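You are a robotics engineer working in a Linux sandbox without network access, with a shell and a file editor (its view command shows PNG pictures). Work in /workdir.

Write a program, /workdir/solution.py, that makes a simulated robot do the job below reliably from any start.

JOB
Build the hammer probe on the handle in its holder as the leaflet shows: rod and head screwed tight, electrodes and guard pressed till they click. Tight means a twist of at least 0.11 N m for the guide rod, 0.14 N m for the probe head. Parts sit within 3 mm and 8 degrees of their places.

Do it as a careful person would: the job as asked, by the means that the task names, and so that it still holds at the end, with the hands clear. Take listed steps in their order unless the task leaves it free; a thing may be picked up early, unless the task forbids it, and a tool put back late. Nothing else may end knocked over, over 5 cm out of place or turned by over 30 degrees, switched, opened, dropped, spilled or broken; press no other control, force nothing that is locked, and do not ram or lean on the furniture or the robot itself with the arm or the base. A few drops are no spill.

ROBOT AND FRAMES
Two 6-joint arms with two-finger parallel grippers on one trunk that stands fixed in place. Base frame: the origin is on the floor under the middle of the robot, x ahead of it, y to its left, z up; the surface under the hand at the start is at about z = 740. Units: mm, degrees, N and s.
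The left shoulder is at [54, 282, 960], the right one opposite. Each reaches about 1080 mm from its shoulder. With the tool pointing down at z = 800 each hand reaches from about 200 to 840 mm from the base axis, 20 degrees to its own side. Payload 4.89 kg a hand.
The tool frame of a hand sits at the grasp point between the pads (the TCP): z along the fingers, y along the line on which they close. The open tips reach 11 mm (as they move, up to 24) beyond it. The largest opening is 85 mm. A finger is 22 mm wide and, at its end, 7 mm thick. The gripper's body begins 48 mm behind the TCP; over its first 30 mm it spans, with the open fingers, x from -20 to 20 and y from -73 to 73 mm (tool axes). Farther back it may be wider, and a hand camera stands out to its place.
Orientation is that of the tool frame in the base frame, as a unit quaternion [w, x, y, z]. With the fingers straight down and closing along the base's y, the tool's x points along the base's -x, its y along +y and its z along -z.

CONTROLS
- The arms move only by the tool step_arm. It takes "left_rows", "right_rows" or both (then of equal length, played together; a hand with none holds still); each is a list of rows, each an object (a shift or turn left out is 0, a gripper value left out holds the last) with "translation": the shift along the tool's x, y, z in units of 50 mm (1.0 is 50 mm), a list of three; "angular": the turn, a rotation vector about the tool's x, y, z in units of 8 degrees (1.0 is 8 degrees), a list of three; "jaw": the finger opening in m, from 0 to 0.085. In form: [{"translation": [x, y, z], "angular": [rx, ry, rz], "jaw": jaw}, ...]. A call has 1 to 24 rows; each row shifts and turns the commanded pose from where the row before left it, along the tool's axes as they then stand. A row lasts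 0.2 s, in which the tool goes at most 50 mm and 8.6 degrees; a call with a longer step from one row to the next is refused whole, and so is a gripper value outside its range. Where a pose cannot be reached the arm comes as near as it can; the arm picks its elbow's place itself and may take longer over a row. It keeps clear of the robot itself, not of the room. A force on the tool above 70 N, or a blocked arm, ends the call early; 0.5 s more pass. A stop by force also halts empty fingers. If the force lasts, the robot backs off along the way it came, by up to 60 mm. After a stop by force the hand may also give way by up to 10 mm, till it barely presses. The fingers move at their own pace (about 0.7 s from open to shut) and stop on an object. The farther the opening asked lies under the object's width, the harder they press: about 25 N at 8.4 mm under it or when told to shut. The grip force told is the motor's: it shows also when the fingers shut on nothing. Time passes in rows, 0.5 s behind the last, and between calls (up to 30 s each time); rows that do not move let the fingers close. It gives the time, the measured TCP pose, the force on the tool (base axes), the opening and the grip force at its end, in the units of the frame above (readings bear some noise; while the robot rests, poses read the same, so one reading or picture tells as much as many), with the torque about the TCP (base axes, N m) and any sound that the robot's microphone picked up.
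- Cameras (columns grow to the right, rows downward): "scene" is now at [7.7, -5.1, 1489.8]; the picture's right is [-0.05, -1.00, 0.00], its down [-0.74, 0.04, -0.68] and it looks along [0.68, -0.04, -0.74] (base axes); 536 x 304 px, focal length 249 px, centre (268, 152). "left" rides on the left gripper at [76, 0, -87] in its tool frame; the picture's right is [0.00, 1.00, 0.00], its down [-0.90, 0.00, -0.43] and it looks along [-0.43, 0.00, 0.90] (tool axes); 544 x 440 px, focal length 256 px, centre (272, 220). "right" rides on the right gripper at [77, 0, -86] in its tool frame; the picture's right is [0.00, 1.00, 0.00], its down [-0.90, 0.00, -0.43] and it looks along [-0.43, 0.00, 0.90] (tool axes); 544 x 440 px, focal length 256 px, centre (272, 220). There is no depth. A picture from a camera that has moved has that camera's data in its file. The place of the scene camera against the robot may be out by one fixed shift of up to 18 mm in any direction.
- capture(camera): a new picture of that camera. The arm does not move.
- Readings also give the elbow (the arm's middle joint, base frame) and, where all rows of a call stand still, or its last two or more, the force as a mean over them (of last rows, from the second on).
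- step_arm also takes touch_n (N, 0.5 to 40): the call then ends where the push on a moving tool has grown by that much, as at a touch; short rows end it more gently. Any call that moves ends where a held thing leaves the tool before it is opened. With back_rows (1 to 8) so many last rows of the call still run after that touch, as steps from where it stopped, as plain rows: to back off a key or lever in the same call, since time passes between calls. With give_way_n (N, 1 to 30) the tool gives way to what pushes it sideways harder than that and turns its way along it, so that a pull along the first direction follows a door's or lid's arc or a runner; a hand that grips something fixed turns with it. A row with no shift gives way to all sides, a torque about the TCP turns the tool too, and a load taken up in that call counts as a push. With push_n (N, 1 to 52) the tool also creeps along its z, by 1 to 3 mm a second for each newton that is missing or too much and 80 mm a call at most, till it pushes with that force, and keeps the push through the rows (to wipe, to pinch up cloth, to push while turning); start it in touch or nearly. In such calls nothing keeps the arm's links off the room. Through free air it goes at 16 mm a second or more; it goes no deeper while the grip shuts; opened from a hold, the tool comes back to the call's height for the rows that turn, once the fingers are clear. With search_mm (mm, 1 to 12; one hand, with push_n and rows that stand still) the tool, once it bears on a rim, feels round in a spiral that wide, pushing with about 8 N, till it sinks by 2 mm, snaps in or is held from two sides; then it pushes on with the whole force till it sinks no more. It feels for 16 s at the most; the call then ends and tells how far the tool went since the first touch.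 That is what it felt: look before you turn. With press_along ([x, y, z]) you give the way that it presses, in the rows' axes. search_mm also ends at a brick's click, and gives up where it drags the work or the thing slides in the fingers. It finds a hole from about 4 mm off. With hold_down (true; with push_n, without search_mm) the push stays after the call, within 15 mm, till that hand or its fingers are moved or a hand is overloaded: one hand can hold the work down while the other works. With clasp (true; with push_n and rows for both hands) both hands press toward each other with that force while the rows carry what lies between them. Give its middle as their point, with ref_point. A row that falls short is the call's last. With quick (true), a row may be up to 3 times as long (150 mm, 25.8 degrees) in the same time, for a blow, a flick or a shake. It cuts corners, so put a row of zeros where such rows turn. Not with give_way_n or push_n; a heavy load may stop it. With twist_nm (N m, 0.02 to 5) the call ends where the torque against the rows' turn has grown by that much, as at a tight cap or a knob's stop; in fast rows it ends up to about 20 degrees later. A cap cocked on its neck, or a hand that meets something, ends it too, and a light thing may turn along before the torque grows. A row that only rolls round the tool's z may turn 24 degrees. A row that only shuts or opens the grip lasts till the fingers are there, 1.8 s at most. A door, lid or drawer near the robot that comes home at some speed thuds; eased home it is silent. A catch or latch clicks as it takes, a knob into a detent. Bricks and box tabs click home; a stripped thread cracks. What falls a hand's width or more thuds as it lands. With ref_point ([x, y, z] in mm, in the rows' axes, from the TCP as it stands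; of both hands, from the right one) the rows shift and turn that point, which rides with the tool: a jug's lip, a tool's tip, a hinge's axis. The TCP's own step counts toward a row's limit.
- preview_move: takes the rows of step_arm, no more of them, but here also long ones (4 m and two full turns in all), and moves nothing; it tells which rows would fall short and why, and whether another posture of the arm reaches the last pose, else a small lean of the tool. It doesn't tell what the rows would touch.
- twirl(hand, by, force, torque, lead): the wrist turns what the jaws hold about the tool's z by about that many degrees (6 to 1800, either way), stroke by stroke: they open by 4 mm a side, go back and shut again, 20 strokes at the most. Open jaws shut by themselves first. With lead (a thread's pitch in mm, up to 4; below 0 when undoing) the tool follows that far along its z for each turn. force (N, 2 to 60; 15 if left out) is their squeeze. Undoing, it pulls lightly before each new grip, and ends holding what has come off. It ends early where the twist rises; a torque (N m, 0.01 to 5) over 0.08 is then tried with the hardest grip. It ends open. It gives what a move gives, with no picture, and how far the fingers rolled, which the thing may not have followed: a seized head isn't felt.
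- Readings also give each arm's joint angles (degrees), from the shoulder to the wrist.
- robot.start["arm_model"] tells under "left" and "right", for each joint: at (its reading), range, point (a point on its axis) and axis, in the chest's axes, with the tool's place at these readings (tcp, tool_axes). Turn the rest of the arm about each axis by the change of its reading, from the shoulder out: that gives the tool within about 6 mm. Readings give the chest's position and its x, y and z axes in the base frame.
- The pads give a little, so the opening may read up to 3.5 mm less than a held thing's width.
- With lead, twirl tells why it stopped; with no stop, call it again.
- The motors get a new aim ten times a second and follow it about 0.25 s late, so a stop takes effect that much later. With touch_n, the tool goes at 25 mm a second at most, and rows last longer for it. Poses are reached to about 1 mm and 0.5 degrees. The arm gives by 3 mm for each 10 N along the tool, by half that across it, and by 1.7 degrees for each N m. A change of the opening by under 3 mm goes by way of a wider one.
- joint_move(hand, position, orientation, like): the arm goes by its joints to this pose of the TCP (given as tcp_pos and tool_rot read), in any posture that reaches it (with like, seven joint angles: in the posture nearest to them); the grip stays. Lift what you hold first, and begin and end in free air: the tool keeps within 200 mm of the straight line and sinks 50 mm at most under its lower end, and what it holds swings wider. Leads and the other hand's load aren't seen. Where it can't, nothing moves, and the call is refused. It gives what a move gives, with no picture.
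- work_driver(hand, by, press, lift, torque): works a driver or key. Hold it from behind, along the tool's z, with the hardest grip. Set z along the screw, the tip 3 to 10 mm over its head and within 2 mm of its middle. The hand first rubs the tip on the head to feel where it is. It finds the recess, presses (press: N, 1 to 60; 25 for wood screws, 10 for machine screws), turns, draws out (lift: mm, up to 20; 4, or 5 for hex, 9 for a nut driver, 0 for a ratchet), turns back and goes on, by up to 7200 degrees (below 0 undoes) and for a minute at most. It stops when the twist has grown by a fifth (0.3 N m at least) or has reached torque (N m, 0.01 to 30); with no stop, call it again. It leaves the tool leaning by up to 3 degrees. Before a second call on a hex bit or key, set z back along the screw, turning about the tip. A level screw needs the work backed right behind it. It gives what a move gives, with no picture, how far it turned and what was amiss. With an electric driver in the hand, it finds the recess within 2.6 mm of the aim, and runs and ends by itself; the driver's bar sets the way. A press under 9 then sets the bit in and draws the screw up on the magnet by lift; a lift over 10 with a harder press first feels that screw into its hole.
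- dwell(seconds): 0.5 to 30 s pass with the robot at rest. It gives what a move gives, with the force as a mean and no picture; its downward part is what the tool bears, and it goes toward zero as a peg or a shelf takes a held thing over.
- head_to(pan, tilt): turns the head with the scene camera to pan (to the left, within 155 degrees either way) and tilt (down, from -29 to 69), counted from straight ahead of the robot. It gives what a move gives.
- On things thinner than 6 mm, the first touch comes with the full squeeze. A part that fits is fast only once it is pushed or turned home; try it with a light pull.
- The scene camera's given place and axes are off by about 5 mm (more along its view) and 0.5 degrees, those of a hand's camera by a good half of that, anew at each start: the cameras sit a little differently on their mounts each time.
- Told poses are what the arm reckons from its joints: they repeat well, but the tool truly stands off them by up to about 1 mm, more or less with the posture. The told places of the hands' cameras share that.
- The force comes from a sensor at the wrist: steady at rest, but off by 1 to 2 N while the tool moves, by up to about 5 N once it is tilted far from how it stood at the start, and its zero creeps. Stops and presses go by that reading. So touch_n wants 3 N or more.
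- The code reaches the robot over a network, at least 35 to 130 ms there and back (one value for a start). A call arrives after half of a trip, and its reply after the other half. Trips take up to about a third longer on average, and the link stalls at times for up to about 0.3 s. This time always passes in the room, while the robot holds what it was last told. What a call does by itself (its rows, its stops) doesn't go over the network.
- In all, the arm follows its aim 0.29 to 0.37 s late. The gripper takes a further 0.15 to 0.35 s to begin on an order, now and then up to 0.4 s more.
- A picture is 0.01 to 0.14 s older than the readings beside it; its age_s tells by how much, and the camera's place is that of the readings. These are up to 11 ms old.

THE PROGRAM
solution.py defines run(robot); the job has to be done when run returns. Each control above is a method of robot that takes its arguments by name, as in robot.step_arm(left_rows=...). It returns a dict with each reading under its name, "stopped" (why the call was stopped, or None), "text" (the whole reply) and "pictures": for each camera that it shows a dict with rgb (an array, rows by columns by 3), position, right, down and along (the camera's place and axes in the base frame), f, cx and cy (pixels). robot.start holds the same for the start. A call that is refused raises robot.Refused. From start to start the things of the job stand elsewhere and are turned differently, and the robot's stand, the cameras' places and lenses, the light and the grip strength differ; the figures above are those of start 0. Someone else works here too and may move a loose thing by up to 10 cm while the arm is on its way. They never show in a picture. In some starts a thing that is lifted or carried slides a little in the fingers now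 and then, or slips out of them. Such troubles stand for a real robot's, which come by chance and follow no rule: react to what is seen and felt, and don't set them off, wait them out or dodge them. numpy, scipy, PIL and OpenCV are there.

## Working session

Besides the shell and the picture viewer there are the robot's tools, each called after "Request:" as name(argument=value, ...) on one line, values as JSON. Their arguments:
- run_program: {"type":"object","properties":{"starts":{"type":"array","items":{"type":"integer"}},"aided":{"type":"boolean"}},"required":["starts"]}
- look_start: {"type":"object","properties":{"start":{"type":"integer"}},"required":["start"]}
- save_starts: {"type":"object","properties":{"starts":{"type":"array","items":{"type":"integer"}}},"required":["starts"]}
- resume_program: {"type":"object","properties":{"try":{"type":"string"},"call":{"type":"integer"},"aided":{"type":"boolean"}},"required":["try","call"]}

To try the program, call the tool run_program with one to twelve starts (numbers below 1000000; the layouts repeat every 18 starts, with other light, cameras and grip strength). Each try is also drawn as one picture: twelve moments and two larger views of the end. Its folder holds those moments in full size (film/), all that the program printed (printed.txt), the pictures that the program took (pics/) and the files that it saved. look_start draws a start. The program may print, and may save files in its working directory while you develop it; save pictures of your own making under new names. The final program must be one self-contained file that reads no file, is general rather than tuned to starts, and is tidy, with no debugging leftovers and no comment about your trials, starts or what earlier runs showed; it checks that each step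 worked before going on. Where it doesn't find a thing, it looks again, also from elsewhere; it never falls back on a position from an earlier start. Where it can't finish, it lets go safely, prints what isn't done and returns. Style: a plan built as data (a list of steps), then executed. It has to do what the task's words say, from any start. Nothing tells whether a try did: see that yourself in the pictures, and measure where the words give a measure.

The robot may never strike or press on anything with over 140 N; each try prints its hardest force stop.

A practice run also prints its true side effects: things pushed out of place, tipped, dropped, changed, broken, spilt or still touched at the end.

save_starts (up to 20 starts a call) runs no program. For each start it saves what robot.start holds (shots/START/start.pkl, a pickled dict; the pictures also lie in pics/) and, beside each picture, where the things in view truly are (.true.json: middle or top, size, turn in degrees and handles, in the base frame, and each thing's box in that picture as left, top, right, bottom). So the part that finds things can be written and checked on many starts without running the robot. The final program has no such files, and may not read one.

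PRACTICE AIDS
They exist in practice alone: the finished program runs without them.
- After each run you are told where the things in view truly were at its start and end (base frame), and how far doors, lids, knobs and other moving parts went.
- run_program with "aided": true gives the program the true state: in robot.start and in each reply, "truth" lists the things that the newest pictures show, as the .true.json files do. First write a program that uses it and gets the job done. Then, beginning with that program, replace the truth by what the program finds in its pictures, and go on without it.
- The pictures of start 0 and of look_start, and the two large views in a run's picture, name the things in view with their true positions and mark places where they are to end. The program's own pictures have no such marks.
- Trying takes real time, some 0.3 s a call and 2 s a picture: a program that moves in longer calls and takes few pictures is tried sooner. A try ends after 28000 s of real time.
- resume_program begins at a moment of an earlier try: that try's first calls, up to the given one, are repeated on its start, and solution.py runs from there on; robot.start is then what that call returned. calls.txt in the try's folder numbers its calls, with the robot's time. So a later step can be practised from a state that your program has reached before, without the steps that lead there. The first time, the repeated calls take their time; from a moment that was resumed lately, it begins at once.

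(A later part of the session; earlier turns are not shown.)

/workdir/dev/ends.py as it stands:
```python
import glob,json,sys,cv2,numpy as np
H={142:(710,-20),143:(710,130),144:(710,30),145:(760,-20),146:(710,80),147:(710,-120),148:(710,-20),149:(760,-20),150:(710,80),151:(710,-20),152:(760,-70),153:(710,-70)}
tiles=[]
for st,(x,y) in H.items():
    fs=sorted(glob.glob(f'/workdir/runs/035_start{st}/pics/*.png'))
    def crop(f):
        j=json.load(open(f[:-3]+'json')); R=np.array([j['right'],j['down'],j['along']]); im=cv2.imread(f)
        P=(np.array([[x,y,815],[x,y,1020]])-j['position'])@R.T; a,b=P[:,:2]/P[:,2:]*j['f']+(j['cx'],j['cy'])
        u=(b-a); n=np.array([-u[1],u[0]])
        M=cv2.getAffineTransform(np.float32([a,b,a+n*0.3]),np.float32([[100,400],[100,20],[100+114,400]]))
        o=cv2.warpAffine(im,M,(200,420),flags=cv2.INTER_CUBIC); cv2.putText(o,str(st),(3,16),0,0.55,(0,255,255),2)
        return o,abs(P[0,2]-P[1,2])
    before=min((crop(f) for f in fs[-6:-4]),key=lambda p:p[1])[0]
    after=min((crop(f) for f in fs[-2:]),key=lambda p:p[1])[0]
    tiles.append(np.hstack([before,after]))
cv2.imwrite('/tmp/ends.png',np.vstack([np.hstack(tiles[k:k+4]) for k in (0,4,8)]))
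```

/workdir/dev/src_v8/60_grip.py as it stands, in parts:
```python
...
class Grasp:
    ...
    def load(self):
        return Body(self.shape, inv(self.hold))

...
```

View /tmp/ends.png

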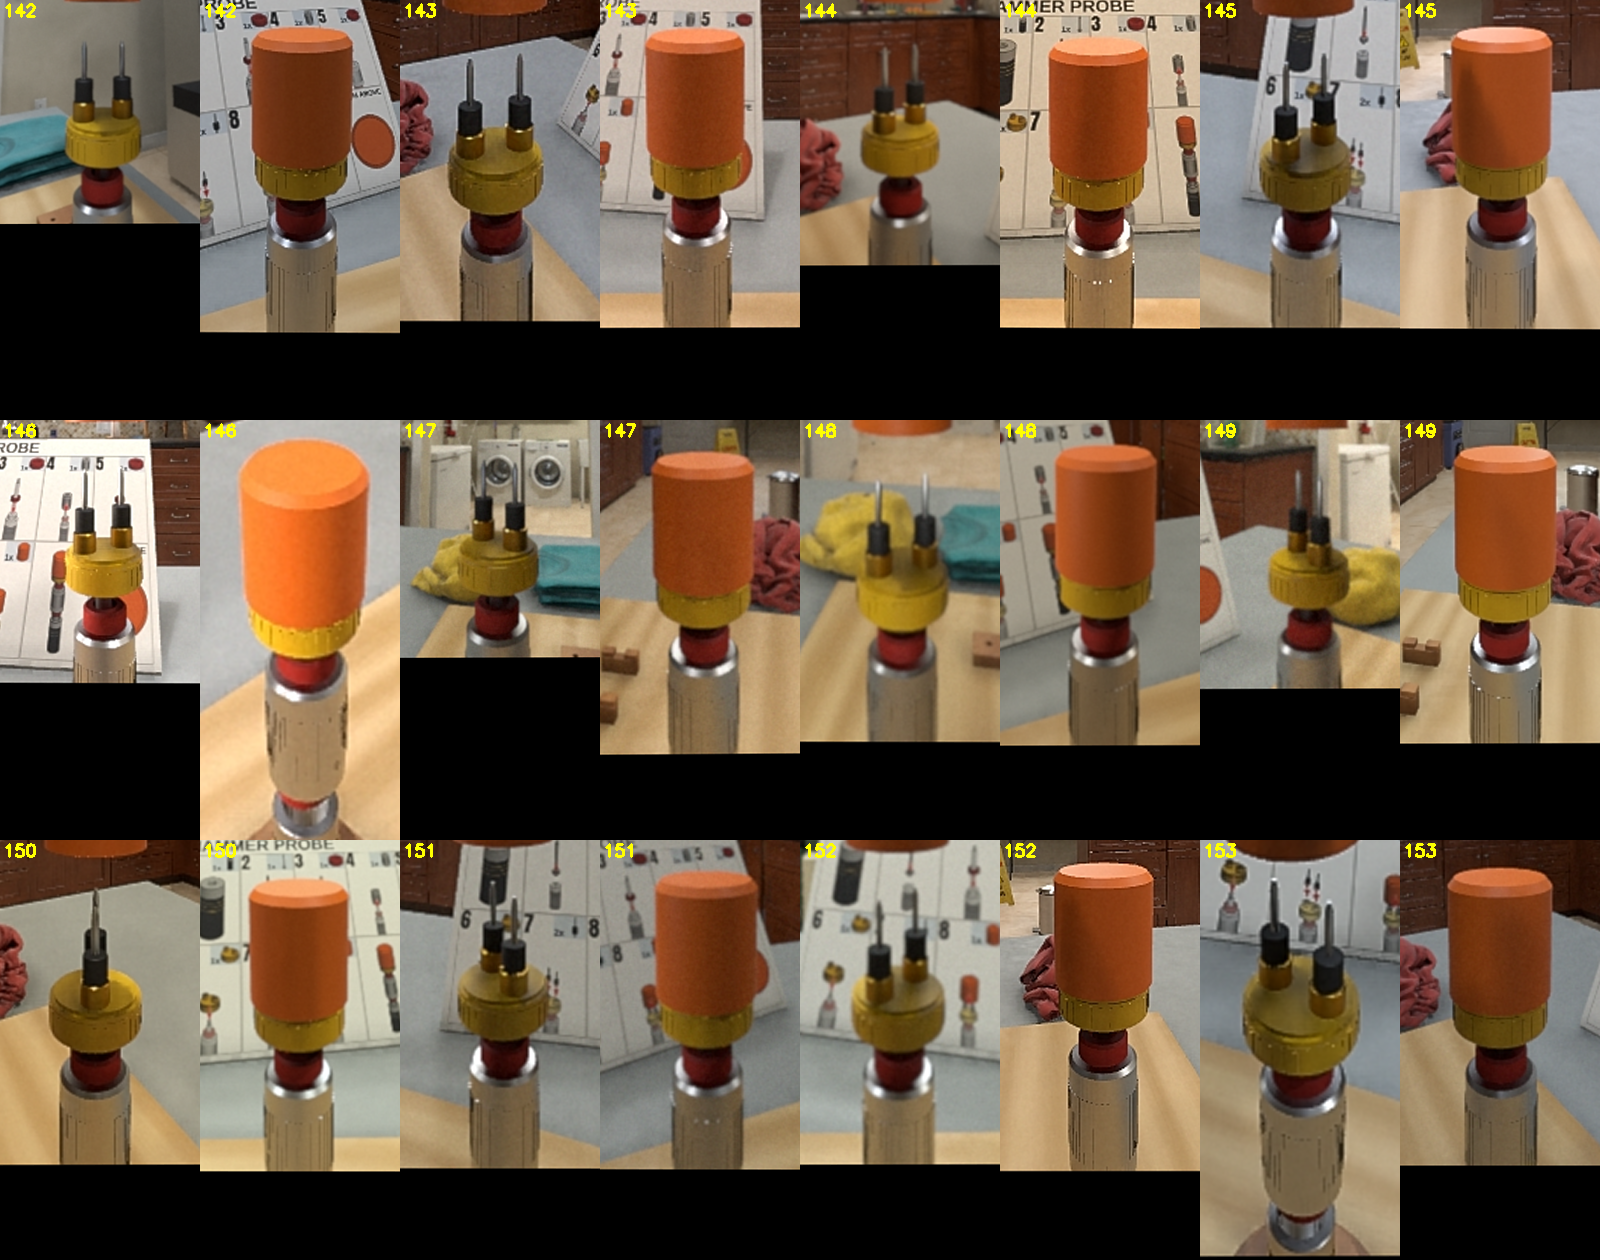

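Request:
run_program(starts=[154,155,156,157,158,159,160,161,162,163,164,165])

```text
start 154: the program ran to its end; ended at 756 s after 433 calls; force stops 0; side effects: none; picture: runs/036_start154/film.png
truly, at the start (base frame, mm): rubber buffer middle [588.0, -15.0, 755.0], turned -132.0 degrees; rubber buffer middle [550.0, -248.0, 755.0], turned -51.0 degrees; slide weight middle [656.0, 168.0, 780.0], turned 34.0 degrees; guide rod middle [589.0, 93.0, 771.0], turned 0.0 degrees; probe head middle [625.0, -109.0, 763.0], turned -39.0 degrees; electrode middle [792.0, -112.0, 771.0], turned -104.0 degrees; electrode middle [561.0, -131.0, 771.0], turned -143.0 degrees; electrode guard middle [881.0, -274.0, 768.0], turned -141.0 degrees; folded teal t-shirt middle [623.0, -508.0, 771.0], turned -89.0 degrees; folded teal t-shirt middle [616.0, -503.0, 750.0], turned -91.0 degrees; probe handle middle [710.0, -70.0, 788.0], turned -90.0 degrees; yellow t-shirt middle [843.0, -495.0, 769.0], its own corners (two of the hem, then the upper outer ends) [[892.0, -515.0, 742.0], [826.0, -510.0, 741.0], [758.0, -516.0, 741.0], [909.0, -457.0, 741.0]], the middle of its top edge [789.0, -480.0, 762.0], 20% lying open; red long-sleeved top middle [750.0, 348.0, 768.0], its own corners (two of the hem, then the upper outer ends) [[763.0, 264.0, 744.0], [719.0, 273.0, 741.0], [677.0, 352.0, 755.0], [748.0, 408.0, 755.0]], the middle of its top edge [669.0, 369.0, 753.0], 15% lying open; hammer probe parts board middle [680.0, -70.0, 761.0], turned -90.0 degrees
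truly, at the end (base frame, mm): rubber buffer middle [711.0, -71.0, 846.0], turned -138.0 degrees; rubber buffer middle [710.0, -70.0, 920.0], turned -34.0 degrees; slide weight middle [710.0, -70.0, 883.0], turned 16.0 degrees; guide rod middle [710.0, -70.0, 884.0], turned 73.0 degrees; probe head middle [710.0, -70.0, 954.0], turned 60.0 degrees; electrode middle [717.0, -60.0, 982.0], turned -105.0 degrees; electrode middle [704.0, -81.0, 982.0], turned 173.0 degrees; electrode guard middle [710.0, -70.0, 983.0], turned -124.0 degrees; folded teal t-shirt middle [623.0, -508.0, 771.0], turned -89.0 degrees; folded teal t-shirt middle [616.0, -503.0, 750.0], turned -91.0 degrees; red long-sleeved top middle [750.0, 348.0, 768.0], its own corners (two of the hem, then the upper outer ends) [[763.0, 264.0, 744.0], [719.0, 273.0, 741.0], [677.0, 352.0, 755.0], [748.0, 408.0, 755.0]], the middle of its top edge [669.0, 369.0, 753.0], 15% lying open
Done: screw the guide rod into the handle
Done: slide the first buffer onto the rod
Done: slide the weight onto the rod
Done: slide the second buffer onto the rod
Done: screw the probe head onto the rod
Done: press the first electrode into the head
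Done: press the second electrode into the head
Done: press the guard onto the head

start 155: the program ran to its end; ended at 861 s after 449 calls; force stops 0; side effects: none; picture: runs/036_start155/film.png
truly, at the start (base frame, mm): rubber buffer middle [696.0, 200.0, 755.0], turned 28.0 degrees; rubber buffer middle [656.0, -86.0, 755.0], turned -76.0 degrees; slide weight middle [593.0, 297.0, 780.0], turned -76.0 degrees; guide rod middle [589.0, 193.0, 771.0], turned 0.0 degrees; probe head middle [720.0, -37.0, 763.0], turned -21.0 degrees; electrode middle [646.0, -33.0, 771.0], turned 168.0 degrees; electrode middle [596.0, 17.0, 771.0], turned -123.0 degrees; electrode guard middle [741.0, -230.0, 777.0], turned 140.0 degrees; red long-sleeved top middle [750.0, 448.0, 768.0], its own corners (two of the hem, then the upper outer ends) [[763.0, 364.0, 744.0], [719.0, 373.0, 741.0], [677.0, 452.0, 755.0], [748.0, 508.0, 755.0]], the middle of its top edge [669.0, 469.0, 753.0], 15% lying open; probe handle middle [710.0, 30.0, 788.0], turned -90.0 degrees; hammer probe parts board middle [680.0, 30.0, 761.0], turned -90.0 degrees
truly, at the end (base frame, mm): rubber buffer middle [709.0, 30.0, 920.0], turned 13.0 degrees; rubber buffer middle [709.0, 30.0, 846.0], turned -74.0 degrees; slide weight middle [709.0, 30.0, 883.0], turned -91.0 degrees; guide rod middle [710.0, 30.0, 884.0], turned 71.0 degrees; probe head middle [710.0, 30.0, 954.0], turned 46.0 degrees; electrode guard middle [710.0, 30.0, 983.0], turned 155.0 degrees; folded teal t-shirt middle [623.0, -408.0, 771.0], turned -89.0 degrees; folded teal t-shirt middle [617.0, -403.0, 750.0], turned -91.0 degrees; red long-sleeved top middle [750.0, 448.0, 768.0], its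 own corners (two of the hem, then the upper outer ends) [[763.0, 364.0, 744.0], [719.0, 373.0, 741.0], [677.0, 452.0, 755.0], [748.0, 508.0, 755.0]], the middle of its top edge [669.0, 469.0, 753.0], 15% lying open; yellow t-shirt middle [843.0, -395.0, 769.0], its own corners (two of the hem, then the upper outer ends) [[892.0, -415.0, 742.0], [826.0, -410.0, 741.0], [758.0, -416.0, 741.0], [909.0, -357.0, 741.0]], the middle of its top edge [789.0, -380.0, 762.0], 20% lying open
Done: screw the guide rod into the handle
Done: slide the first buffer onto the rod
Done: slide the weight onto the rod
Done: slide the second buffer onto the rod
Done: screw the probe head onto the rod
Done: press the first electrode into the head
Done: press the second electrode into the head
Done: press the guard onto the head

start 156: the program ran to its end; ended at 956 s after 529 calls; force stops 0; side effects: none; picture: runs/036_start156/film.png
truly, at the start (base frame, mm): rubber buffer middle [519.0, 185.0, 755.0], turned 141.0 degrees; rubber buffer middle [790.0, 91.0, 755.0], turned 146.0 degrees; slide weight middle [599.0, 6.0, 780.0], turned 151.0 degrees; guide rod middle [589.0, 243.0, 771.0], turned 0.0 degrees; probe head middle [857.0, -164.0, 762.0], turned -97.0 degrees; electrode middle [562.0, 52.0, 771.0], turned 100.0 degrees; electrode middle [696.0, 149.0, 771.0], turned -162.0 degrees; electrode guard middle [815.0, 15.0, 777.0], turned 71.0 degrees; probe handle middle [710.0, 80.0, 788.0], turned -90.0 degrees; folded teal t-shirt middle [623.0, -358.0, 771.0], turned -89.0 degrees; folded teal t-shirt middle [617.0, -353.0, 750.0], turned -91.0 degrees; hammer probe parts board middle [680.0, 80.0, 761.0], turned -90.0 degrees; red long-sleeved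 top middle [750.0, 498.0, 768.0], its own corners (two of the hem, then the upper outer ends) [[763.0, 414.0, 744.0], [719.0, 423.0, 741.0], [677.0, 502.0, 755.0], [748.0, 558.0, 755.0]], the middle of its top edge [669.0, 519.0, 753.0], 15% lying open
truly, at the end (base frame, mm): rubber buffer middle [710.0, 79.0, 920.0], turned 140.0 degrees; rubber buffer middle [710.0, 80.0, 846.0], turned 147.0 degrees; slide weight middle [711.0, 79.0, 883.0], turned 166.0 degrees; guide rod middle [710.0, 80.0, 884.0], turned 88.0 degrees; probe head middle [710.0, 80.0, 954.0], turned 140.0 degrees; electrode guard middle [710.0, 80.0, 983.0], turned 76.0 degrees; folded teal t-shirt middle [623.0, -358.0, 771.0], turned -89.0 degrees; folded teal t-shirt middle [617.0, -353.0, 750.0], turned -91.0 degrees; red long-sleeved top middle [750.0, 498.0, 768.0], its own corners (two of the hem, then the upper outer ends) [[763.0, 414.0, 744.0], [719.0, 423.0, 741.0], [677.0, 502.0, 755.0], [748.0, 558.0, 755.0]], the middle of its top edge [669.0, 519.0, 753.0], 15% lying open; probe handle middle [710.0, 80.0, 788.0], turned -89.0 degrees; yellow t-shirt middle [843.0, -345.0, 769.0], its own corners (two of the hem, then the upper outer ends) [[892.0, -365.0, 742.0], [826.0, -360.0, 741.0], [758.0, -366.0, 741.0], [909.0, -307.0, 741.0]], the middle of its top edge [789.0, -330.0, 762.0], 20% lying open
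Done: screw the guide rod into the handle
Setback (slide the first buffer onto the rod): the right arm was stopped: out of reach
Done: slide the first buffer onto the rod
Done: slide the weight onto the rod
Done: slide the second buffer onto the rod
Done: screw the probe head onto the rod
Setback (press the first electrode into the head): the electrode slipped out of the left hand
Done: press the first electrode into the head
Done: press the second electrode into the head
Done: press the guard onto the head

start 157: the program ran to its end; ended at 897 s after 507 calls; force stops 0; side effects: none; picture: runs/036_start157/film.png
truly, at the start (base frame, mm): rubber buffer middle [722.0, -80.0, 755.0], turned 160.0 degrees; rubber buffer middle [826.0, 176.0, 755.0], turned 138.0 degrees; slide weight middle [764.0, 237.0, 780.0], turned -68.0 degrees; guide rod middle [589.0, 143.0, 771.0], turned 0.0 degrees; probe head middle [500.0, 38.0, 761.0], turned 70.0 degrees; electrode middle [672.0, 7.0, 771.0], turned -97.0 degrees; electrode middle [627.0, -126.0, 771.0], turned 134.0 degrees; electrode guard middle [598.0, -182.0, 777.0], turned -12.0 degrees; probe handle middle [710.0, -20.0, 788.0], turned -90.0 degrees; hammer probe parts board middle [680.0, -20.0, 761.0], turned -90.0 degrees; folded teal t-shirt middle [623.0, -458.0, 771.0], turned -89.0 degrees; folded teal t-shirt middle [616.0, -453.0, 750.0], turned -91.0 degrees
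truly, at the end (base frame, mm): rubber buffer middle [711.0, -20.0, 846.0], turned 160.0 degrees; rubber buffer middle [711.0, -20.0, 920.0], turned 109.0 degrees; slide weight middle [711.0, -20.0, 883.0], turned -86.0 degrees; guide rod middle [710.0, -20.0, 884.0], turned 69.0 degrees; probe head middle [710.0, -20.0, 954.0], turned -124.0 degrees; electrode middle [717.0, -10.0, 982.0], turned -103.0 degrees; electrode middle [703.0, -30.0, 982.0], turned 131.0 degrees; electrode guard middle [710.0, -20.0, 983.0], turned 0.0 degrees; folded teal t-shirt middle [623.0, -458.0, 771.0], turned -89.0 degrees; folded teal t-shirt middle [616.0, -453.0, 750.0], turned -91.0 degrees; red long-sleeved top middle [750.0, 398.0, 768.0], its own corners (two of the hem, then the upper outer ends) [[763.0, 314.0, 744.0], [719.0, 323.0, 741.0], [677.0, 402.0, 755.0], [748.0, 458.0, 755.0]], the middle of its top edge [669.0, 419.0, 753.0], 15% lying open
Done: screw the guide rod into the handle
Done: slide the first buffer onto the rod
Done: slide the weight onto the rod
Setback (slide the second buffer onto the rod): the buffer has moved
Done: slide the second buffer onto the rod
Done: screw the probe head onto the rod
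Done: press the first electrode into the head
Done: press the second electrode into the head
Done: press the guard onto the head

start 158: the program ran to its end; ended at 847 s after 472 calls; force stops 0; side effects: none; picture: runs/036_start158/film.png
truly, at the start (base frame, mm): rubber buffer middle [830.0, 175.0, 755.0], turned -135.0 degrees; rubber buffer middle [641.0, -26.0, 755.0], turned 166.0 degrees; slide weight middle [832.0, 272.0, 780.0], turned 173.0 degrees; guide rod middle [589.0, 193.0, 771.0], turned 0.0 degrees; probe head middle [889.0, -18.0, 754.0], turned 65.0 degrees; electrode middle [577.0, 24.0, 771.0], turned 127.0 degrees; electrode middle [762.0, 86.0, 771.0], turned -111.0 degrees; electrode guard middle [580.0, -98.0, 777.0], turned -67.0 degrees; probe handle middle [710.0, 30.0, 788.0], turned -90.0 degrees; hammer probe parts board middle [680.0, 30.0, 761.0], turned -90.0 degrees; red long-sleeved top middle [750.0, 448.0, 768.0], its own corners (two of the hem, then the upper outer ends) [[763.0, 364.0, 744.0], [719.0, 373.0, 741.0], [677.0, 452.0, 755.0], [748.0, 508.0, 755.0]], the middle of its top edge [669.0, 469.0, 753.0], 15% lying open; folded teal t-shirt middle [623.0, -408.0, 771.0], turned -89.0 degrees; folded teal t-shirt middle [617.0, -403.0, 750.0], turned -91.0 degrees; yellow t-shirt middle [843.0, -395.0, 769.0], its own corners (two of the hem, then the upper outer ends) [[892.0, -415.0, 742.0], [826.0, -410.0, 741.0], [758.0, -416.0, 741.0], [909.0, -357.0, 741.0]], the middle of its top edge [789.0, -380.0, 762.0], 20% lying open
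truly, at the end (base frame, mm): rubber buffer middle [709.0, 30.0, 920.0], turned -150.0 degrees; rubber buffer middle [710.0, 29.0, 846.0], turned 167.0 degrees; slide weight middle [710.0, 30.0, 883.0], turned 158.0 degrees; guide rod middle [710.0, 30.0, 884.0], turned 72.0 degrees; probe head middle [710.0, 30.0, 954.0], turned -90.0 degrees; electrode guard middle [710.0, 30.0, 983.0], turned -68.0 degrees; folded teal t-shirt middle [623.0, -408.0, 771.0], turned -89.0 degrees; folded teal t-shirt middle [617.0, -403.0, 750.0], turned -91.0 degrees; red long-sleeved top middle [750.0, 448.0, 768.0], its own corners (two of the hem, then the upper outer ends) [[763.0, 364.0, 744.0], [719.0, 373.0, 741.0], [677.0, 452.0, 755.0], [748.0, 508.0, 755.0]], the middle of its top edge [669.0, 469.0, 753.0], 15% lying open; yellow t-shirt middle [843.0, -395.0, 769.0], its own corners (two of the hem, then the upper outer ends) [[892.0, -415.0, 742.0], [826.0, -410.0, 741.0], [758.0, -416.0, 741.0], [909.0, -357.0, 741.0]], the middle of its top edge [789.0, -380.0, 762.0], 20% lying open
Done: screw the guide rod into the handle
Done: slide the first buffer onto the rod
Done: slide the weight onto the rod
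Done: slide the second buffer onto the rod
Done: screw the probe head onto the rod
Done: press the first electrode into the head
Done: press the second electrode into the head
Done: press the guard onto the head

start 159: the program ran to its end; ended at 1203 s after 691 calls; force stops 0; side effects: none; picture: runs/036_start159/film.png
truly, at the start (base frame, mm): rubber buffer middle [862.0, -45.0, 755.0], turned -50.0 degrees; rubber buffer middle [573.0, 42.0, 755.0], turned 58.0 degrees; slide weight middle [686.0, 76.0, 780.0], turned -94.0 degrees; guide rod middle [639.0, 143.0, 771.0], turned 0.0 degrees; probe head middle [916.0, 98.0, 760.0], turned 50.0 degrees; electrode middle [687.0, -197.0, 771.0], turned -116.0 degrees; electrode middle [551.0, -17.0, 762.0], turned 105.0 degrees; electrode guard middle [879.0, -144.0, 777.0], turned 126.0 degrees; folded teal t-shirt middle [673.0, -458.0, 771.0], turned -89.0 degrees; folded teal t-shirt middle [666.0, -453.0, 750.0], turned -91.0 degrees; yellow t-shirt middle [893.0, -445.0, 769.0], its own corners (two of the hem, then the upper outer ends) [[942.0, -465.0, 742.0], [876.0, -460.0, 741.0], [808.0, -466.0, 741.0], [959.0, -407.0, 741.0]], the middle of its top edge [839.0, -430.0, 762.0], 20% lying open
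truly, at the end (base frame, mm): rubber buffer middle [760.0, -20.0, 920.0], turned 58.0 degrees; slide weight middle [760.0, -20.0, 883.0], turned -93.0 degrees; probe head middle [760.0, -20.0, 954.0], turned 120.0 degrees; electrode middle [753.0, -9.0, 982.0], turned -98.0 degrees; electrode middle [766.0, -31.0, 982.0], turned 92.0 degrees; electrode guard middle [760.0, -20.0, 983.0], turned 140.0 degrees; folded teal t-shirt middle [673.0, -458.0, 771.0], turned -89.0 degrees; folded teal t-shirt middle [666.0, -453.0, 750.0], turned -91.0 degrees; red long-sleeved top middle [800.0, 398.0, 768.0], its own corners (two of the hem, then the upper outer ends) [[813.0, 314.0, 744.0], [769.0, 323.0, 741.0], [727.0, 402.0, 755.0], [798.0, 458.0, 755.0]], the middle of its top edge [719.0, 419.0, 753.0], 15% lying open
Done: screw the guide rod into the handle
Done: slide the first buffer onto the rod
Setback (slide the weight onto the rod): the slide weight is not where it was
Done: slide the weight onto the rod
Done: slide the second buffer onto the rod
Done: screw the probe head onto the rod
Setback (press the first electrode into the head): the electrode does not go on
Setback (press the first electrode into the head): the electrode does not go on
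Done: press the first electrode into the head
Done: press the second electrode into the head
Setback (press the guard onto the head): the guard is not fast in its place
Done: press the guard onto the head

start 160: the program ran to its end; ended at 898 s after 492 calls; force stops 0; side effects: none; picture: runs/036_start160/film.png
truly, at the start (base frame, mm): rubber buffer middle [667.0, -143.0, 755.0], turned -155.0 degrees; rubber buffer middle [879.0, -38.0, 746.0], turned 93.0 degrees; slide weight middle [513.0, 168.0, 780.0], turned 154.0 degrees; guide rod middle [589.0, 143.0, 771.0], turned 0.0 degrees; probe head middle [842.0, 15.0, 763.0], turned 100.0 degrees; electrode middle [615.0, -110.0, 771.0], turned -55.0 degrees; electrode middle [696.0, -217.0, 771.0], turned -46.0 degrees; electrode guard middle [840.0, -302.0, 777.0], turned -7.0 degrees; red long-sleeved top middle [750.0, 398.0, 768.0], its own corners (two of the hem, then the upper outer ends) [[763.0, 314.0, 744.0], [719.0, 323.0, 741.0], [677.0, 402.0, 755.0], [748.0, 458.0, 755.0]], the middle of its top edge [669.0, 419.0, 753.0], 15% lying open; folded teal t-shirt middle [623.0, -458.0, 771.0], turned -89.0 degrees; folded teal t-shirt middle [616.0, -453.0, 750.0], turned -91.0 degrees; yellow t-shirt middle [843.0, -445.0, 769.0], its own corners (two of the hem, then the upper outer ends) [[892.0, -465.0, 742.0], [826.0, -460.0, 741.0], [758.0, -466.0, 741.0], [909.0, -407.0, 741.0]], the middle of its top edge [789.0, -430.0, 762.0], 20% lying open; probe handle middle [710.0, -20.0, 788.0], turned -90.0 degrees; hammer probe parts board middle [680.0, -20.0, 761.0], turned -90.0 degrees
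truly, at the end (base frame, mm): rubber buffer middle [710.0, -20.0, 846.0], turned -145.0 degrees; rubber buffer middle [710.0, -21.0, 920.0], turned 105.0 degrees; slide weight middle [710.0, -20.0, 883.0], turned 133.0 degrees; guide rod middle [710.0, -21.0, 884.0], turned 70.0 degrees; probe head middle [710.0, -21.0, 954.0], turned -17.0 degrees; electrode middle [722.0, -24.0, 982.0], turned -57.0 degrees; electrode middle [698.0, -17.0, 982.0], turned -33.0 degrees; electrode guard middle [710.0, -21.0, 983.0], turned 21.0 degrees; folded teal t-shirt middle [623.0, -458.0, 771.0], turned -89.0 degrees; folded teal t-shirt middle [616.0, -453.0, 750.0], turned -91.0 degrees; red long-sleeved top middle [750.0, 398.0, 768.0], its own corners (two of the hem, then the upper outer ends) [[763.0, 314.0, 744.0], [719.0, 323.0, 741.0], [677.0, 402.0, 755.0], [748.0, 458.0, 755.0]], the middle of its top edge [669.0, 419.0, 753.0], 15% lying open
Done: screw the guide rod into the handle
Done: slide the first buffer onto the rod
Done: slide the weight onto the rod
Done: slide the second buffer onto the rod
Done: screw the probe head onto the rod
Done: press the first electrode into the head
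Setback (press the second electrode into the head): the electrode is not fast in its place
Done: press the second electrode into the head
Done: press the guard onto the head

start 161: the program ran to its end; ended at 870 s after 481 calls; force stops 0; side effects: none; picture: runs/036_start161/film.png
truly, at the start (base frame, mm): rubber buffer middle [604.0, 20.0, 755.0], turned -118.0 degrees; rubber buffer middle [503.0, -34.0, 752.0], turned -95.0 degrees; slide weight middle [648.0, 343.0, 780.0], turned -147.0 degrees; guide rod middle [589.0, 293.0, 771.0], turned 0.0 degrees; probe head middle [789.0, 74.0, 763.0], turned 45.0 degrees; electrode middle [841.0, -29.0, 771.0], turned 57.0 degrees; electrode middle [493.0, 211.0, 762.0], turned -28.0 degrees; electrode guard middle [673.0, 204.0, 777.0], turned 30.0 degrees; folded teal t-shirt middle [623.0, -308.0, 771.0], turned -89.0 degrees; folded teal t-shirt middle [617.0, -303.0, 750.0], turned -91.0 degrees; red long-sleeved top middle [750.0, 548.0, 768.0], its own corners (two of the hem, then the upper outer ends) [[763.0, 464.0, 744.0], [719.0, 473.0, 741.0], [677.0, 552.0, 755.0], [748.0, 608.0, 755.0]], the middle of its top edge [669.0, 569.0, 753.0], 15% lying open; probe handle middle [710.0, 130.0, 788.0], turned -90.0 degrees
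truly, at the end (base frame, mm): rubber buffer middle [710.0, 130.0, 920.0], turned -101.0 degrees; slide weight middle [710.0, 129.0, 883.0], turned -165.0 degrees; guide rod middle [710.0, 129.0, 884.0], turned 87.0 degrees; probe head middle [710.0, 129.0, 954.0], turned 163.0 degrees; electrode guard middle [710.0, 129.0, 983.0], turned 27.0 degrees; folded teal t-shirt middle [623.0, -308.0, 771.0], turned -89.0 degrees; folded teal t-shirt middle [617.0, -303.0, 750.0], turned -91.0 degrees; red long-sleeved top middle [750.0, 548.0, 768.0], its own corners (two of the hem, then the upper outer ends) [[763.0, 464.0, 744.0], [719.0, 473.0, 741.0], [677.0, 552.0, 755.0], [748.0, 608.0, 755.0]], the middle of its top edge [669.0, 569.0, 753.0], 15% lying open; probe handle middle [710.0, 129.0, 788.0], turned -92.0 degrees; hammer probe parts board middle [680.0, 130.0, 761.0], turned -90.0 degrees
Done: screw the guide rod into the handle
Done: slide the first buffer onto the rod
Done: slide the weight onto the rod
Done: slide the second buffer onto the rod
Done: screw the probe head onto the rod
Setback (press the first electrode into the head): the electrode slipped out of the right hand
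Done: press the first electrode into the head
Done: press the second electrode into the head
Done: press the guard onto the head

start 162: the program ran to its end; ended at 756 s after 435 calls; force stops 0; side effects: none; picture: runs/036_start162/film.png
truly, at the start (base frame, mm): rubber buffer middle [520.0, 53.0, 755.0], turned -22.0 degrees; rubber buffer middle [744.0, -243.0, 755.0], turned -27.0 degrees; slide weight middle [783.0, 93.0, 780.0], turned 144.0 degrees; guide rod middle [589.0, 193.0, 771.0], turned 0.0 degrees; probe head middle [763.0, 162.0, 763.0], turned 96.0 degrees; electrode middle [800.0, 27.0, 771.0], turned 33.0 degrees; electrode middle [588.0, -78.0, 771.0], turned 41.0 degrees; electrode guard middle [864.0, 56.0, 774.0], turned -30.0 degrees; red long-sleeved top middle [750.0, 448.0, 768.0], its own corners (two of the hem, then the upper outer ends) [[763.0, 364.0, 744.0], [719.0, 373.0, 741.0], [677.0, 452.0, 755.0], [748.0, 508.0, 755.0]], the middle of its top edge [669.0, 469.0, 753.0], 15% lying open; folded teal t-shirt middle [623.0, -408.0, 771.0], turned -89.0 degrees; probe handle middle [710.0, 30.0, 788.0], turned -90.0 degrees; folded teal t-shirt middle [617.0, -403.0, 750.0], turned -91.0 degrees; hammer probe parts board middle [680.0, 30.0, 761.0], turned -90.0 degrees; yellow t-shirt middle [843.0, -395.0, 769.0], its own corners (two of the hem, then the upper outer ends) [[892.0, -415.0, 742.0], [826.0, -410.0, 741.0], [758.0, -416.0, 741.0], [909.0, -357.0, 741.0]], the middle of its top edge [789.0, -380.0, 762.0], 20% lying open
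truly, at the end (base frame, mm): rubber buffer middle [710.0, 29.0, 846.0], turned -27.0 degrees; rubber buffer middle [709.0, 30.0, 920.0], turned -16.0 degrees; slide weight middle [709.0, 30.0, 883.0], turned 142.0 degrees; guide rod middle [710.0, 29.0, 884.0], turned 70.0 degrees; probe head middle [710.0, 29.0, 954.0], turned -151.0 degrees; electrode guard middle [710.0, 29.0, 983.0], turned -13.0 degrees; folded teal t-shirt middle [623.0, -408.0, 771.0], turned -89.0 degrees; folded teal t-shirt middle [617.0, -403.0, 750.0], turned -91.0 degrees; red long-sleeved top middle [750.0, 448.0, 768.0], its own corners (two of the hem, then the upper outer ends) [[763.0, 364.0, 744.0], [719.0, 373.0, 741.0], [677.0, 452.0, 755.0], [748.0, 508.0, 755.0]], the middle of its top edge [669.0, 469.0, 753.0], 15% lying open; yellow t-shirt middle [843.0, -395.0, 769.0], its own corners (two of the hem, then the upper outer ends) [[892.0, -415.0, 742.0], [826.0, -410.0, 741.0], [758.0, -416.0, 741.0], [909.0, -357.0, 741.0]], the middle of its top edge [789.0, -380.0, 762.0], 20% lying open
Done: screw the guide rod into the handle
Done: slide the first buffer onto the rod
Done: slide the weight onto the rod
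Done: slide the second buffer onto the rod
Done: screw the probe head onto the rod
Done: press the first electrode into the head
Done: press the second electrode into the head
Done: press the guard onto the head

start 163: the program ran to its end; ended at 839 s after 512 calls; force stops 0; side effects: none; picture: runs/036_start163/film.png
truly, at the start (base frame, mm): rubber buffer middle [725.0, 215.0, 755.0], turned -51.0 degrees; rubber buffer middle [569.0, -195.0, 755.0], turned -140.0 degrees; slide weight middle [841.0, 123.0, 780.0], turned 118.0 degrees; guide rod middle [639.0, 143.0, 771.0], turned 0.0 degrees; probe head middle [789.0, -177.0, 763.0], turned 86.0 degrees; electrode middle [771.0, 69.0, 771.0], turned 175.0 degrees; electrode middle [906.0, -274.0, 762.0], turned 129.0 degrees; electrode guard middle [696.0, -119.0, 777.0], turned 101.0 degrees; folded teal t-shirt middle [673.0, -458.0, 771.0], turned -89.0 degrees; folded teal t-shirt middle [666.0, -453.0, 750.0], turned -91.0 degrees; yellow t-shirt middle [893.0, -445.0, 769.0], its own corners (two of the hem, then the upper outer ends) [[942.0, -465.0, 742.0], [876.0, -460.0, 741.0], [808.0, -466.0, 741.0], [959.0, -407.0, 741.0]], the middle of its top edge [839.0, -430.0, 762.0], 20% lying open; red long-sleeved top middle [800.0, 398.0, 768.0], its own corners (two of the hem, then the upper outer ends) [[813.0, 314.0, 744.0], [769.0, 323.0, 741.0], [727.0, 402.0, 755.0], [798.0, 458.0, 755.0]], the middle of its top edge [719.0, 419.0, 753.0], 15% lying open; probe handle middle [760.0, -20.0, 788.0], turned -90.0 degrees
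truly, at the end (base frame, mm): rubber buffer middle [759.0, -21.0, 846.0], turned -64.0 degrees; rubber buffer middle [758.0, -20.0, 920.0], turned -122.0 degrees; slide weight middle [758.0, -20.0, 883.0], turned 104.0 degrees; guide rod middle [759.0, -21.0, 884.0], turned 70.0 degrees; probe head middle [759.0, -21.0, 954.0], turned 135.0 degrees; electrode middle [768.0, -29.0, 982.0], turned 160.0 degrees; electrode middle [750.0, -12.0, 982.0], turned 173.0 degrees; electrode guard middle [759.0, -21.0, 983.0], turned 101.0 degrees; folded teal t-shirt middle [673.0, -458.0, 771.0], turned -89.0 degrees; folded teal t-shirt middle [666.0, -453.0, 750.0], turned -91.0 degrees; red long-sleeved top middle [800.0, 398.0, 768.0], its own corners (two of the hem, then the upper outer ends) [[813.0, 314.0, 744.0], [769.0, 323.0, 741.0], [727.0, 402.0, 755.0], [798.0, 458.0, 755.0]], the middle of its top edge [719.0, 419.0, 753.0], 15% lying open
Done: screw the guide rod into the handle
Done: slide the first buffer onto the rod
Done: slide the weight onto the rod
Done: slide the second buffer onto the rod
Done: screw the probe head onto the rod
Done: press the first electrode into the head
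Done: press the second electrode into the head
Done: press the guard onto the head

start 164: the program ran to its end; ended at 840 s after 442 calls; force stops 0; side effects: none; picture: runs/036_start164/film.png
truly, at the start (base frame, mm): rubber buffer middle [682.0, 262.0, 755.0], turned 149.0 degrees; rubber buffer middle [836.0, -27.0, 755.0], turned 33.0 degrees; slide weight middle [598.0, 37.0, 780.0], turned 86.0 degrees; guide rod middle [589.0, 243.0, 771.0], turned 0.0 degrees; probe head middle [740.0, -97.0, 763.0], turned -4.0 degrees; electrode middle [556.0, -114.0, 771.0], turned 146.0 degrees; electrode middle [569.0, -56.0, 771.0], turned 111.0 degrees; electrode guard middle [498.0, -112.0, 775.0], turned 82.0 degrees; folded teal t-shirt middle [623.0, -358.0, 771.0], turned -89.0 degrees; folded teal t-shirt middle [617.0, -353.0, 750.0], turned -91.0 degrees; yellow t-shirt middle [843.0, -345.0, 769.0], its own corners (two of the hem, then the upper outer ends) [[892.0, -365.0, 742.0], [826.0, -360.0, 741.0], [758.0, -366.0, 741.0], [909.0, -307.0, 741.0]], the middle of its top edge [789.0, -330.0, 762.0], 20% lying open; probe handle middle [710.0, 80.0, 788.0], turned -90.0 degrees; hammer probe parts board middle [680.0, 80.0, 761.0], turned -90.0 degrees
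truly, at the end (base frame, mm): rubber buffer middle [709.0, 79.0, 920.0], turned 134.0 degrees; rubber buffer middle [710.0, 79.0, 846.0], turned 41.0 degrees; slide weight middle [710.0, 79.0, 883.0], turned 86.0 degrees; guide rod middle [710.0, 79.0, 884.0], turned 90.0 degrees; probe head middle [710.0, 79.0, 954.0], turned 135.0 degrees; electrode guard middle [710.0, 79.0, 983.0], turned 81.0 degrees; folded teal t-shirt middle [623.0, -358.0, 771.0], turned -89.0 degrees; folded teal t-shirt middle [617.0, -353.0, 750.0], turned -91.0 degrees; red long-sleeved top middle [750.0, 498.0, 768.0], its own corners (two of the hem, then the upper outer ends) [[763.0, 414.0, 744.0], [719.0, 423.0, 741.0], [677.0, 502.0, 755.0], [748.0, 558.0, 755.0]], the middle of its top edge [669.0, 519.0, 753.0], 15% lying open; probe handle middle [710.0, 79.0, 788.0], turned -90.0 degrees
Done: screw the guide rod into the handle
Done: slide the first buffer onto the rod
Done: slide the weight onto the rod
Done: slide the second buffer onto the rod
Done: screw the probe head onto the rod
Done: press the first electrode into the head
Done: press the second electrode into the head
Done: press the guard onto the head

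start 165: the program ran to its end; ended at 852 s after 458 calls; force stops 0; side effects: none; picture: runs/036_start165/film.png
truly, at the start (base frame, mm): rubber buffer middle [672.0, -22.0, 755.0], turned -80.0 degrees; rubber buffer middle [846.0, 23.0, 755.0], turned -104.0 degrees; slide weight middle [729.0, 170.0, 780.0], turned 110.0 degrees; guide rod middle [589.0, 43.0, 771.0], turned 0.0 degrees; probe head middle [885.0, -207.0, 754.0], turned 131.0 degrees; electrode middle [726.0, -420.0, 771.0], turned 103.0 degrees; electrode middle [792.0, -151.0, 771.0], turned -33.0 degrees; electrode guard middle [612.0, -158.0, 777.0], turned 145.0 degrees; folded teal t-shirt middle [623.0, -558.0, 771.0], turned -89.0 degrees; probe handle middle [710.0, -120.0, 788.0], turned -90.0 degrees; folded teal t-shirt middle [616.0, -553.0, 750.0], turned -91.0 degrees; hammer probe parts board middle [680.0, -120.0, 761.0], turned -90.0 degrees; red long-sleeved top middle [750.0, 298.0, 768.0], its own corners (two of the hem, then the upper outer ends) [[763.0, 214.0, 744.0], [719.0, 223.0, 741.0], [677.0, 302.0, 755.0], [748.0, 358.0, 755.0]], the middle of its top edge [669.0, 319.0, 753.0], 15% lying open; yellow t-shirt middle [843.0, -545.0, 769.0], its own corners (two of the hem, then the upper outer ends) [[892.0, -565.0, 742.0], [826.0, -560.0, 741.0], [758.0, -566.0, 741.0], [909.0, -507.0, 741.0]], the middle of its top edge [789.0, -530.0, 762.0], 20% lying open
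truly, at the end (base frame, mm): rubber buffer middle [710.0, -121.0, 846.0], turned -63.0 degrees; rubber buffer middle [711.0, -121.0, 920.0], turned -119.0 degrees; slide weight middle [711.0, -121.0, 883.0], turned 93.0 degrees; guide rod middle [711.0, -121.0, 884.0], turned 73.0 degrees; probe head middle [711.0, -121.0, 954.0], turned -30.0 degrees; electrode middle [700.0, -114.0, 982.0], turned 138.0 degrees; electrode middle [721.0, -127.0, 982.0], turned -34.0 degrees; electrode guard middle [711.0, -121.0, 983.0], turned 147.0 degrees; folded teal t-shirt middle [623.0, -558.0, 771.0], turned -89.0 degrees; folded teal t-shirt middle [616.0, -553.0, 750.0], turned -91.0 degrees; red long-sleeved top middle [750.0, 298.0, 768.0], its own corners (two of the hem, then the upper outer ends) [[763.0, 214.0, 744.0], [719.0, 223.0, 741.0], [677.0, 302.0, 755.0], [748.0, 358.0, 755.0]], the middle of its top edge [669.0, 319.0, 753.0], 15% lying open; probe handle middle [711.0, -121.0, 788.0], turned -87.0 degrees; hammer probe parts board middle [680.0, -120.0, 761.0], turned -90.0 degrees
Done: screw the guide rod into the handle
Setback (slide the first buffer onto the rod): the buffer has moved
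Done: slide the first buffer onto the rod
Done: slide the weight onto the rod
Done: slide the second buffer onto the rod
Done: screw the probe head onto the rod
Done: press the first electrode into the head
Done: press the second electrode into the head
Done: press the guard onto the head
```

```bash
cd /workdir && sed -i 's/^H=.*/H={154:(710,-70),155:(710,30),156:(710,80),157:(710,-20),158:(710,30),159:(760,-20),160:(710,-20),161:(710,130),162:(710,30),163:(760,-20),164:(710,80),165:(710,-120)}/; s/035_start/036_start/' dev/ends.py && dev/py dev/ends.py; cat > dev/q.py <<'E'
import glob,sys,cv2,numpy as np,json
st,x,y,lo,hi=sys.argv[1],*map(int,sys.argv[2:6]); run=sys.argv[6] if len(sys.argv)>6 else '036'
tiles=[]
for f in sorted(glob.glob(f'/workdir/runs/{run}_start{st}/pics/*.png')):
    n=int(f.split('/')[-1].split('_')[0])
    if not lo<=n<=hi: continue
    j=json.load(open(f[:-3]+'json')); R=np.array([j['right'],j['down'],j['along']]); im=cv2.imread(f)
    P=(np.array([x,y,980])-j['position'])@R.T
    if P[2]<50: continue
    c=P[:2]/P[2]*j['f']+(j['cx'],j['cy'])
    if not(0<c[0]<544 and 0<c[1]<440) or P[2]>330: continue
    z=P[2]/j['f']*1.7
    o=cv2.warpAffine(im,np.float32([[z,0,100-z*c[0]],[0,z,100-z*c[1]]]),(200,200),flags=cv2.INTER_CUBIC)
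    cv2.putText(o,f.split('/')[-1][:5],(3,14),0,0.5,(0,255,255),1); tiles.append(o)
tiles+=[tiles[0]*0]*(-len(tiles)%8)
cv2.imwrite(f'/tmp/m{st}.png',np.vstack([np.hstack(tiles[k:k+8]) for k in range(0,len(tiles),8)]))
E
ls runs/036_start159/pics | grep png | tr '\n' ' '; echo; ls runs/036_start160/pics | grep png | tail -40| tr '\n' ' '; dev/py dev/q.py 159 760 -20 440 800;  dev/py dev/q.py 160 710 -20 400 800
```

```text
000_left.png 000_right.png 000_scene.png 003_left.png 006_left.png 010_right.png 012_right.png 015_right.png 017_right.png 020_right.png 022_right.png 024_right.png 027_right.png 031_left.png 034_left.png 036_left.png 039_left.png 041_left.png 044_left.png 047_left.png 049_left.png 053_left.png 057_left.png 065_left.png 066_right.png 069_right.png 072_right.png 088_left.png 089_right.png 091_left.png 092_right.png 174_right.png 177_right.png 180_right.png 182_right.png 185_right.png 189_right.png 197_left.png 198_right.png 201_left.png 202_right.png 212_right.png 214_right.png 217_left.png 219_left.png 223_right.png 225_right.png 228_left.png 230_left.png 234_right.png 236_right.png 239_left.png 241_left.png 243_left.png 247_left.png 255_left.png 256_right.png 258_left.png 259_right.png 269_right.png 272_right.png 275_left.png 277_left.png 280_left.png 283_left.png 292_left.png 293_right.png 295_left.png 296_right.png 306_right.png 308_right.png 311_left.png 313_left.png 317_left.png 320_left.png 334_right.png 336_right.png 339_right.png 342_right.png 355_left.png 356_right.png 358_left.png 359_right.png 420_right.png 422_right.png 425_right.png 427_right.png 430_right.png 434_right.png 443_left.png 444_right.png 446_left.png 447_right.png 456_left.png 457_right.png 459_left.png 460_right.png 470_left.png 471_right.png 473_left.png 474_right.png 483_left.png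 484_right.png 486_left.png 487_right.png 497_left.png 498_right.png 500_left.png 501_right.png 510_left.png 511_right.png 513_left.png 514_right.png 527_left.png 528_right.png 530_left.png 531_right.png 540_left.png 541_right.png 543_left.png 544_right.png 554_left.png 555_right.png 557_left.png 558_right.png 567_left.png 568_right.png 570_left.png 571_right.png 580_left.png 581_right.png 583_left.png 584_right.png 594_left.png 595_right.png 597_left.png 598_right.png 614_right.png 616_right.png 619_scene.png 621_left.png 623_left.png 625_left.png 628_right.png 630_right.png 632_right.png 636_right.png 638_right.png 640_right.png 643_right.png 652_left.png 653_right.png 655_left.png 656_right.png 663_right.png 665_right.png 667_right.png 669_right.png 671_right.png 674_right.png 682_left.png 683_right.png 685_left.png 686_right.png 694_left.png 695_right.png 697_left.png 698_right.png 705_right.png 707_right.png 711_right.png 713_right.png 716_right.png 719_right.png 728_left.png 729_right.png 731_left.png 732_right.png 740_right.png 742_right.png 745_right.png 747_right.png 
360_left.png 361_right.png 426_right.png 428_right.png 430_right.png 432_right.png 435_right.png 439_right.png 447_left.png 448_right.png 450_left.png 451_right.png 458_right.png 460_right.png 462_right.png 465_right.png 467_right.png 470_right.png 478_left.png 479_right.png 481_left.png 482_right.png 490_right.png 492_right.png 495_right.png 497_right.png 500_left.png 502_left.png 505_right.png 507_right.png 509_right.png 511_right.png 514_right.png 518_right.png 526_left.png 527_right.png 529_left.png 530_right.png 538_right.png 541_right.png 
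```

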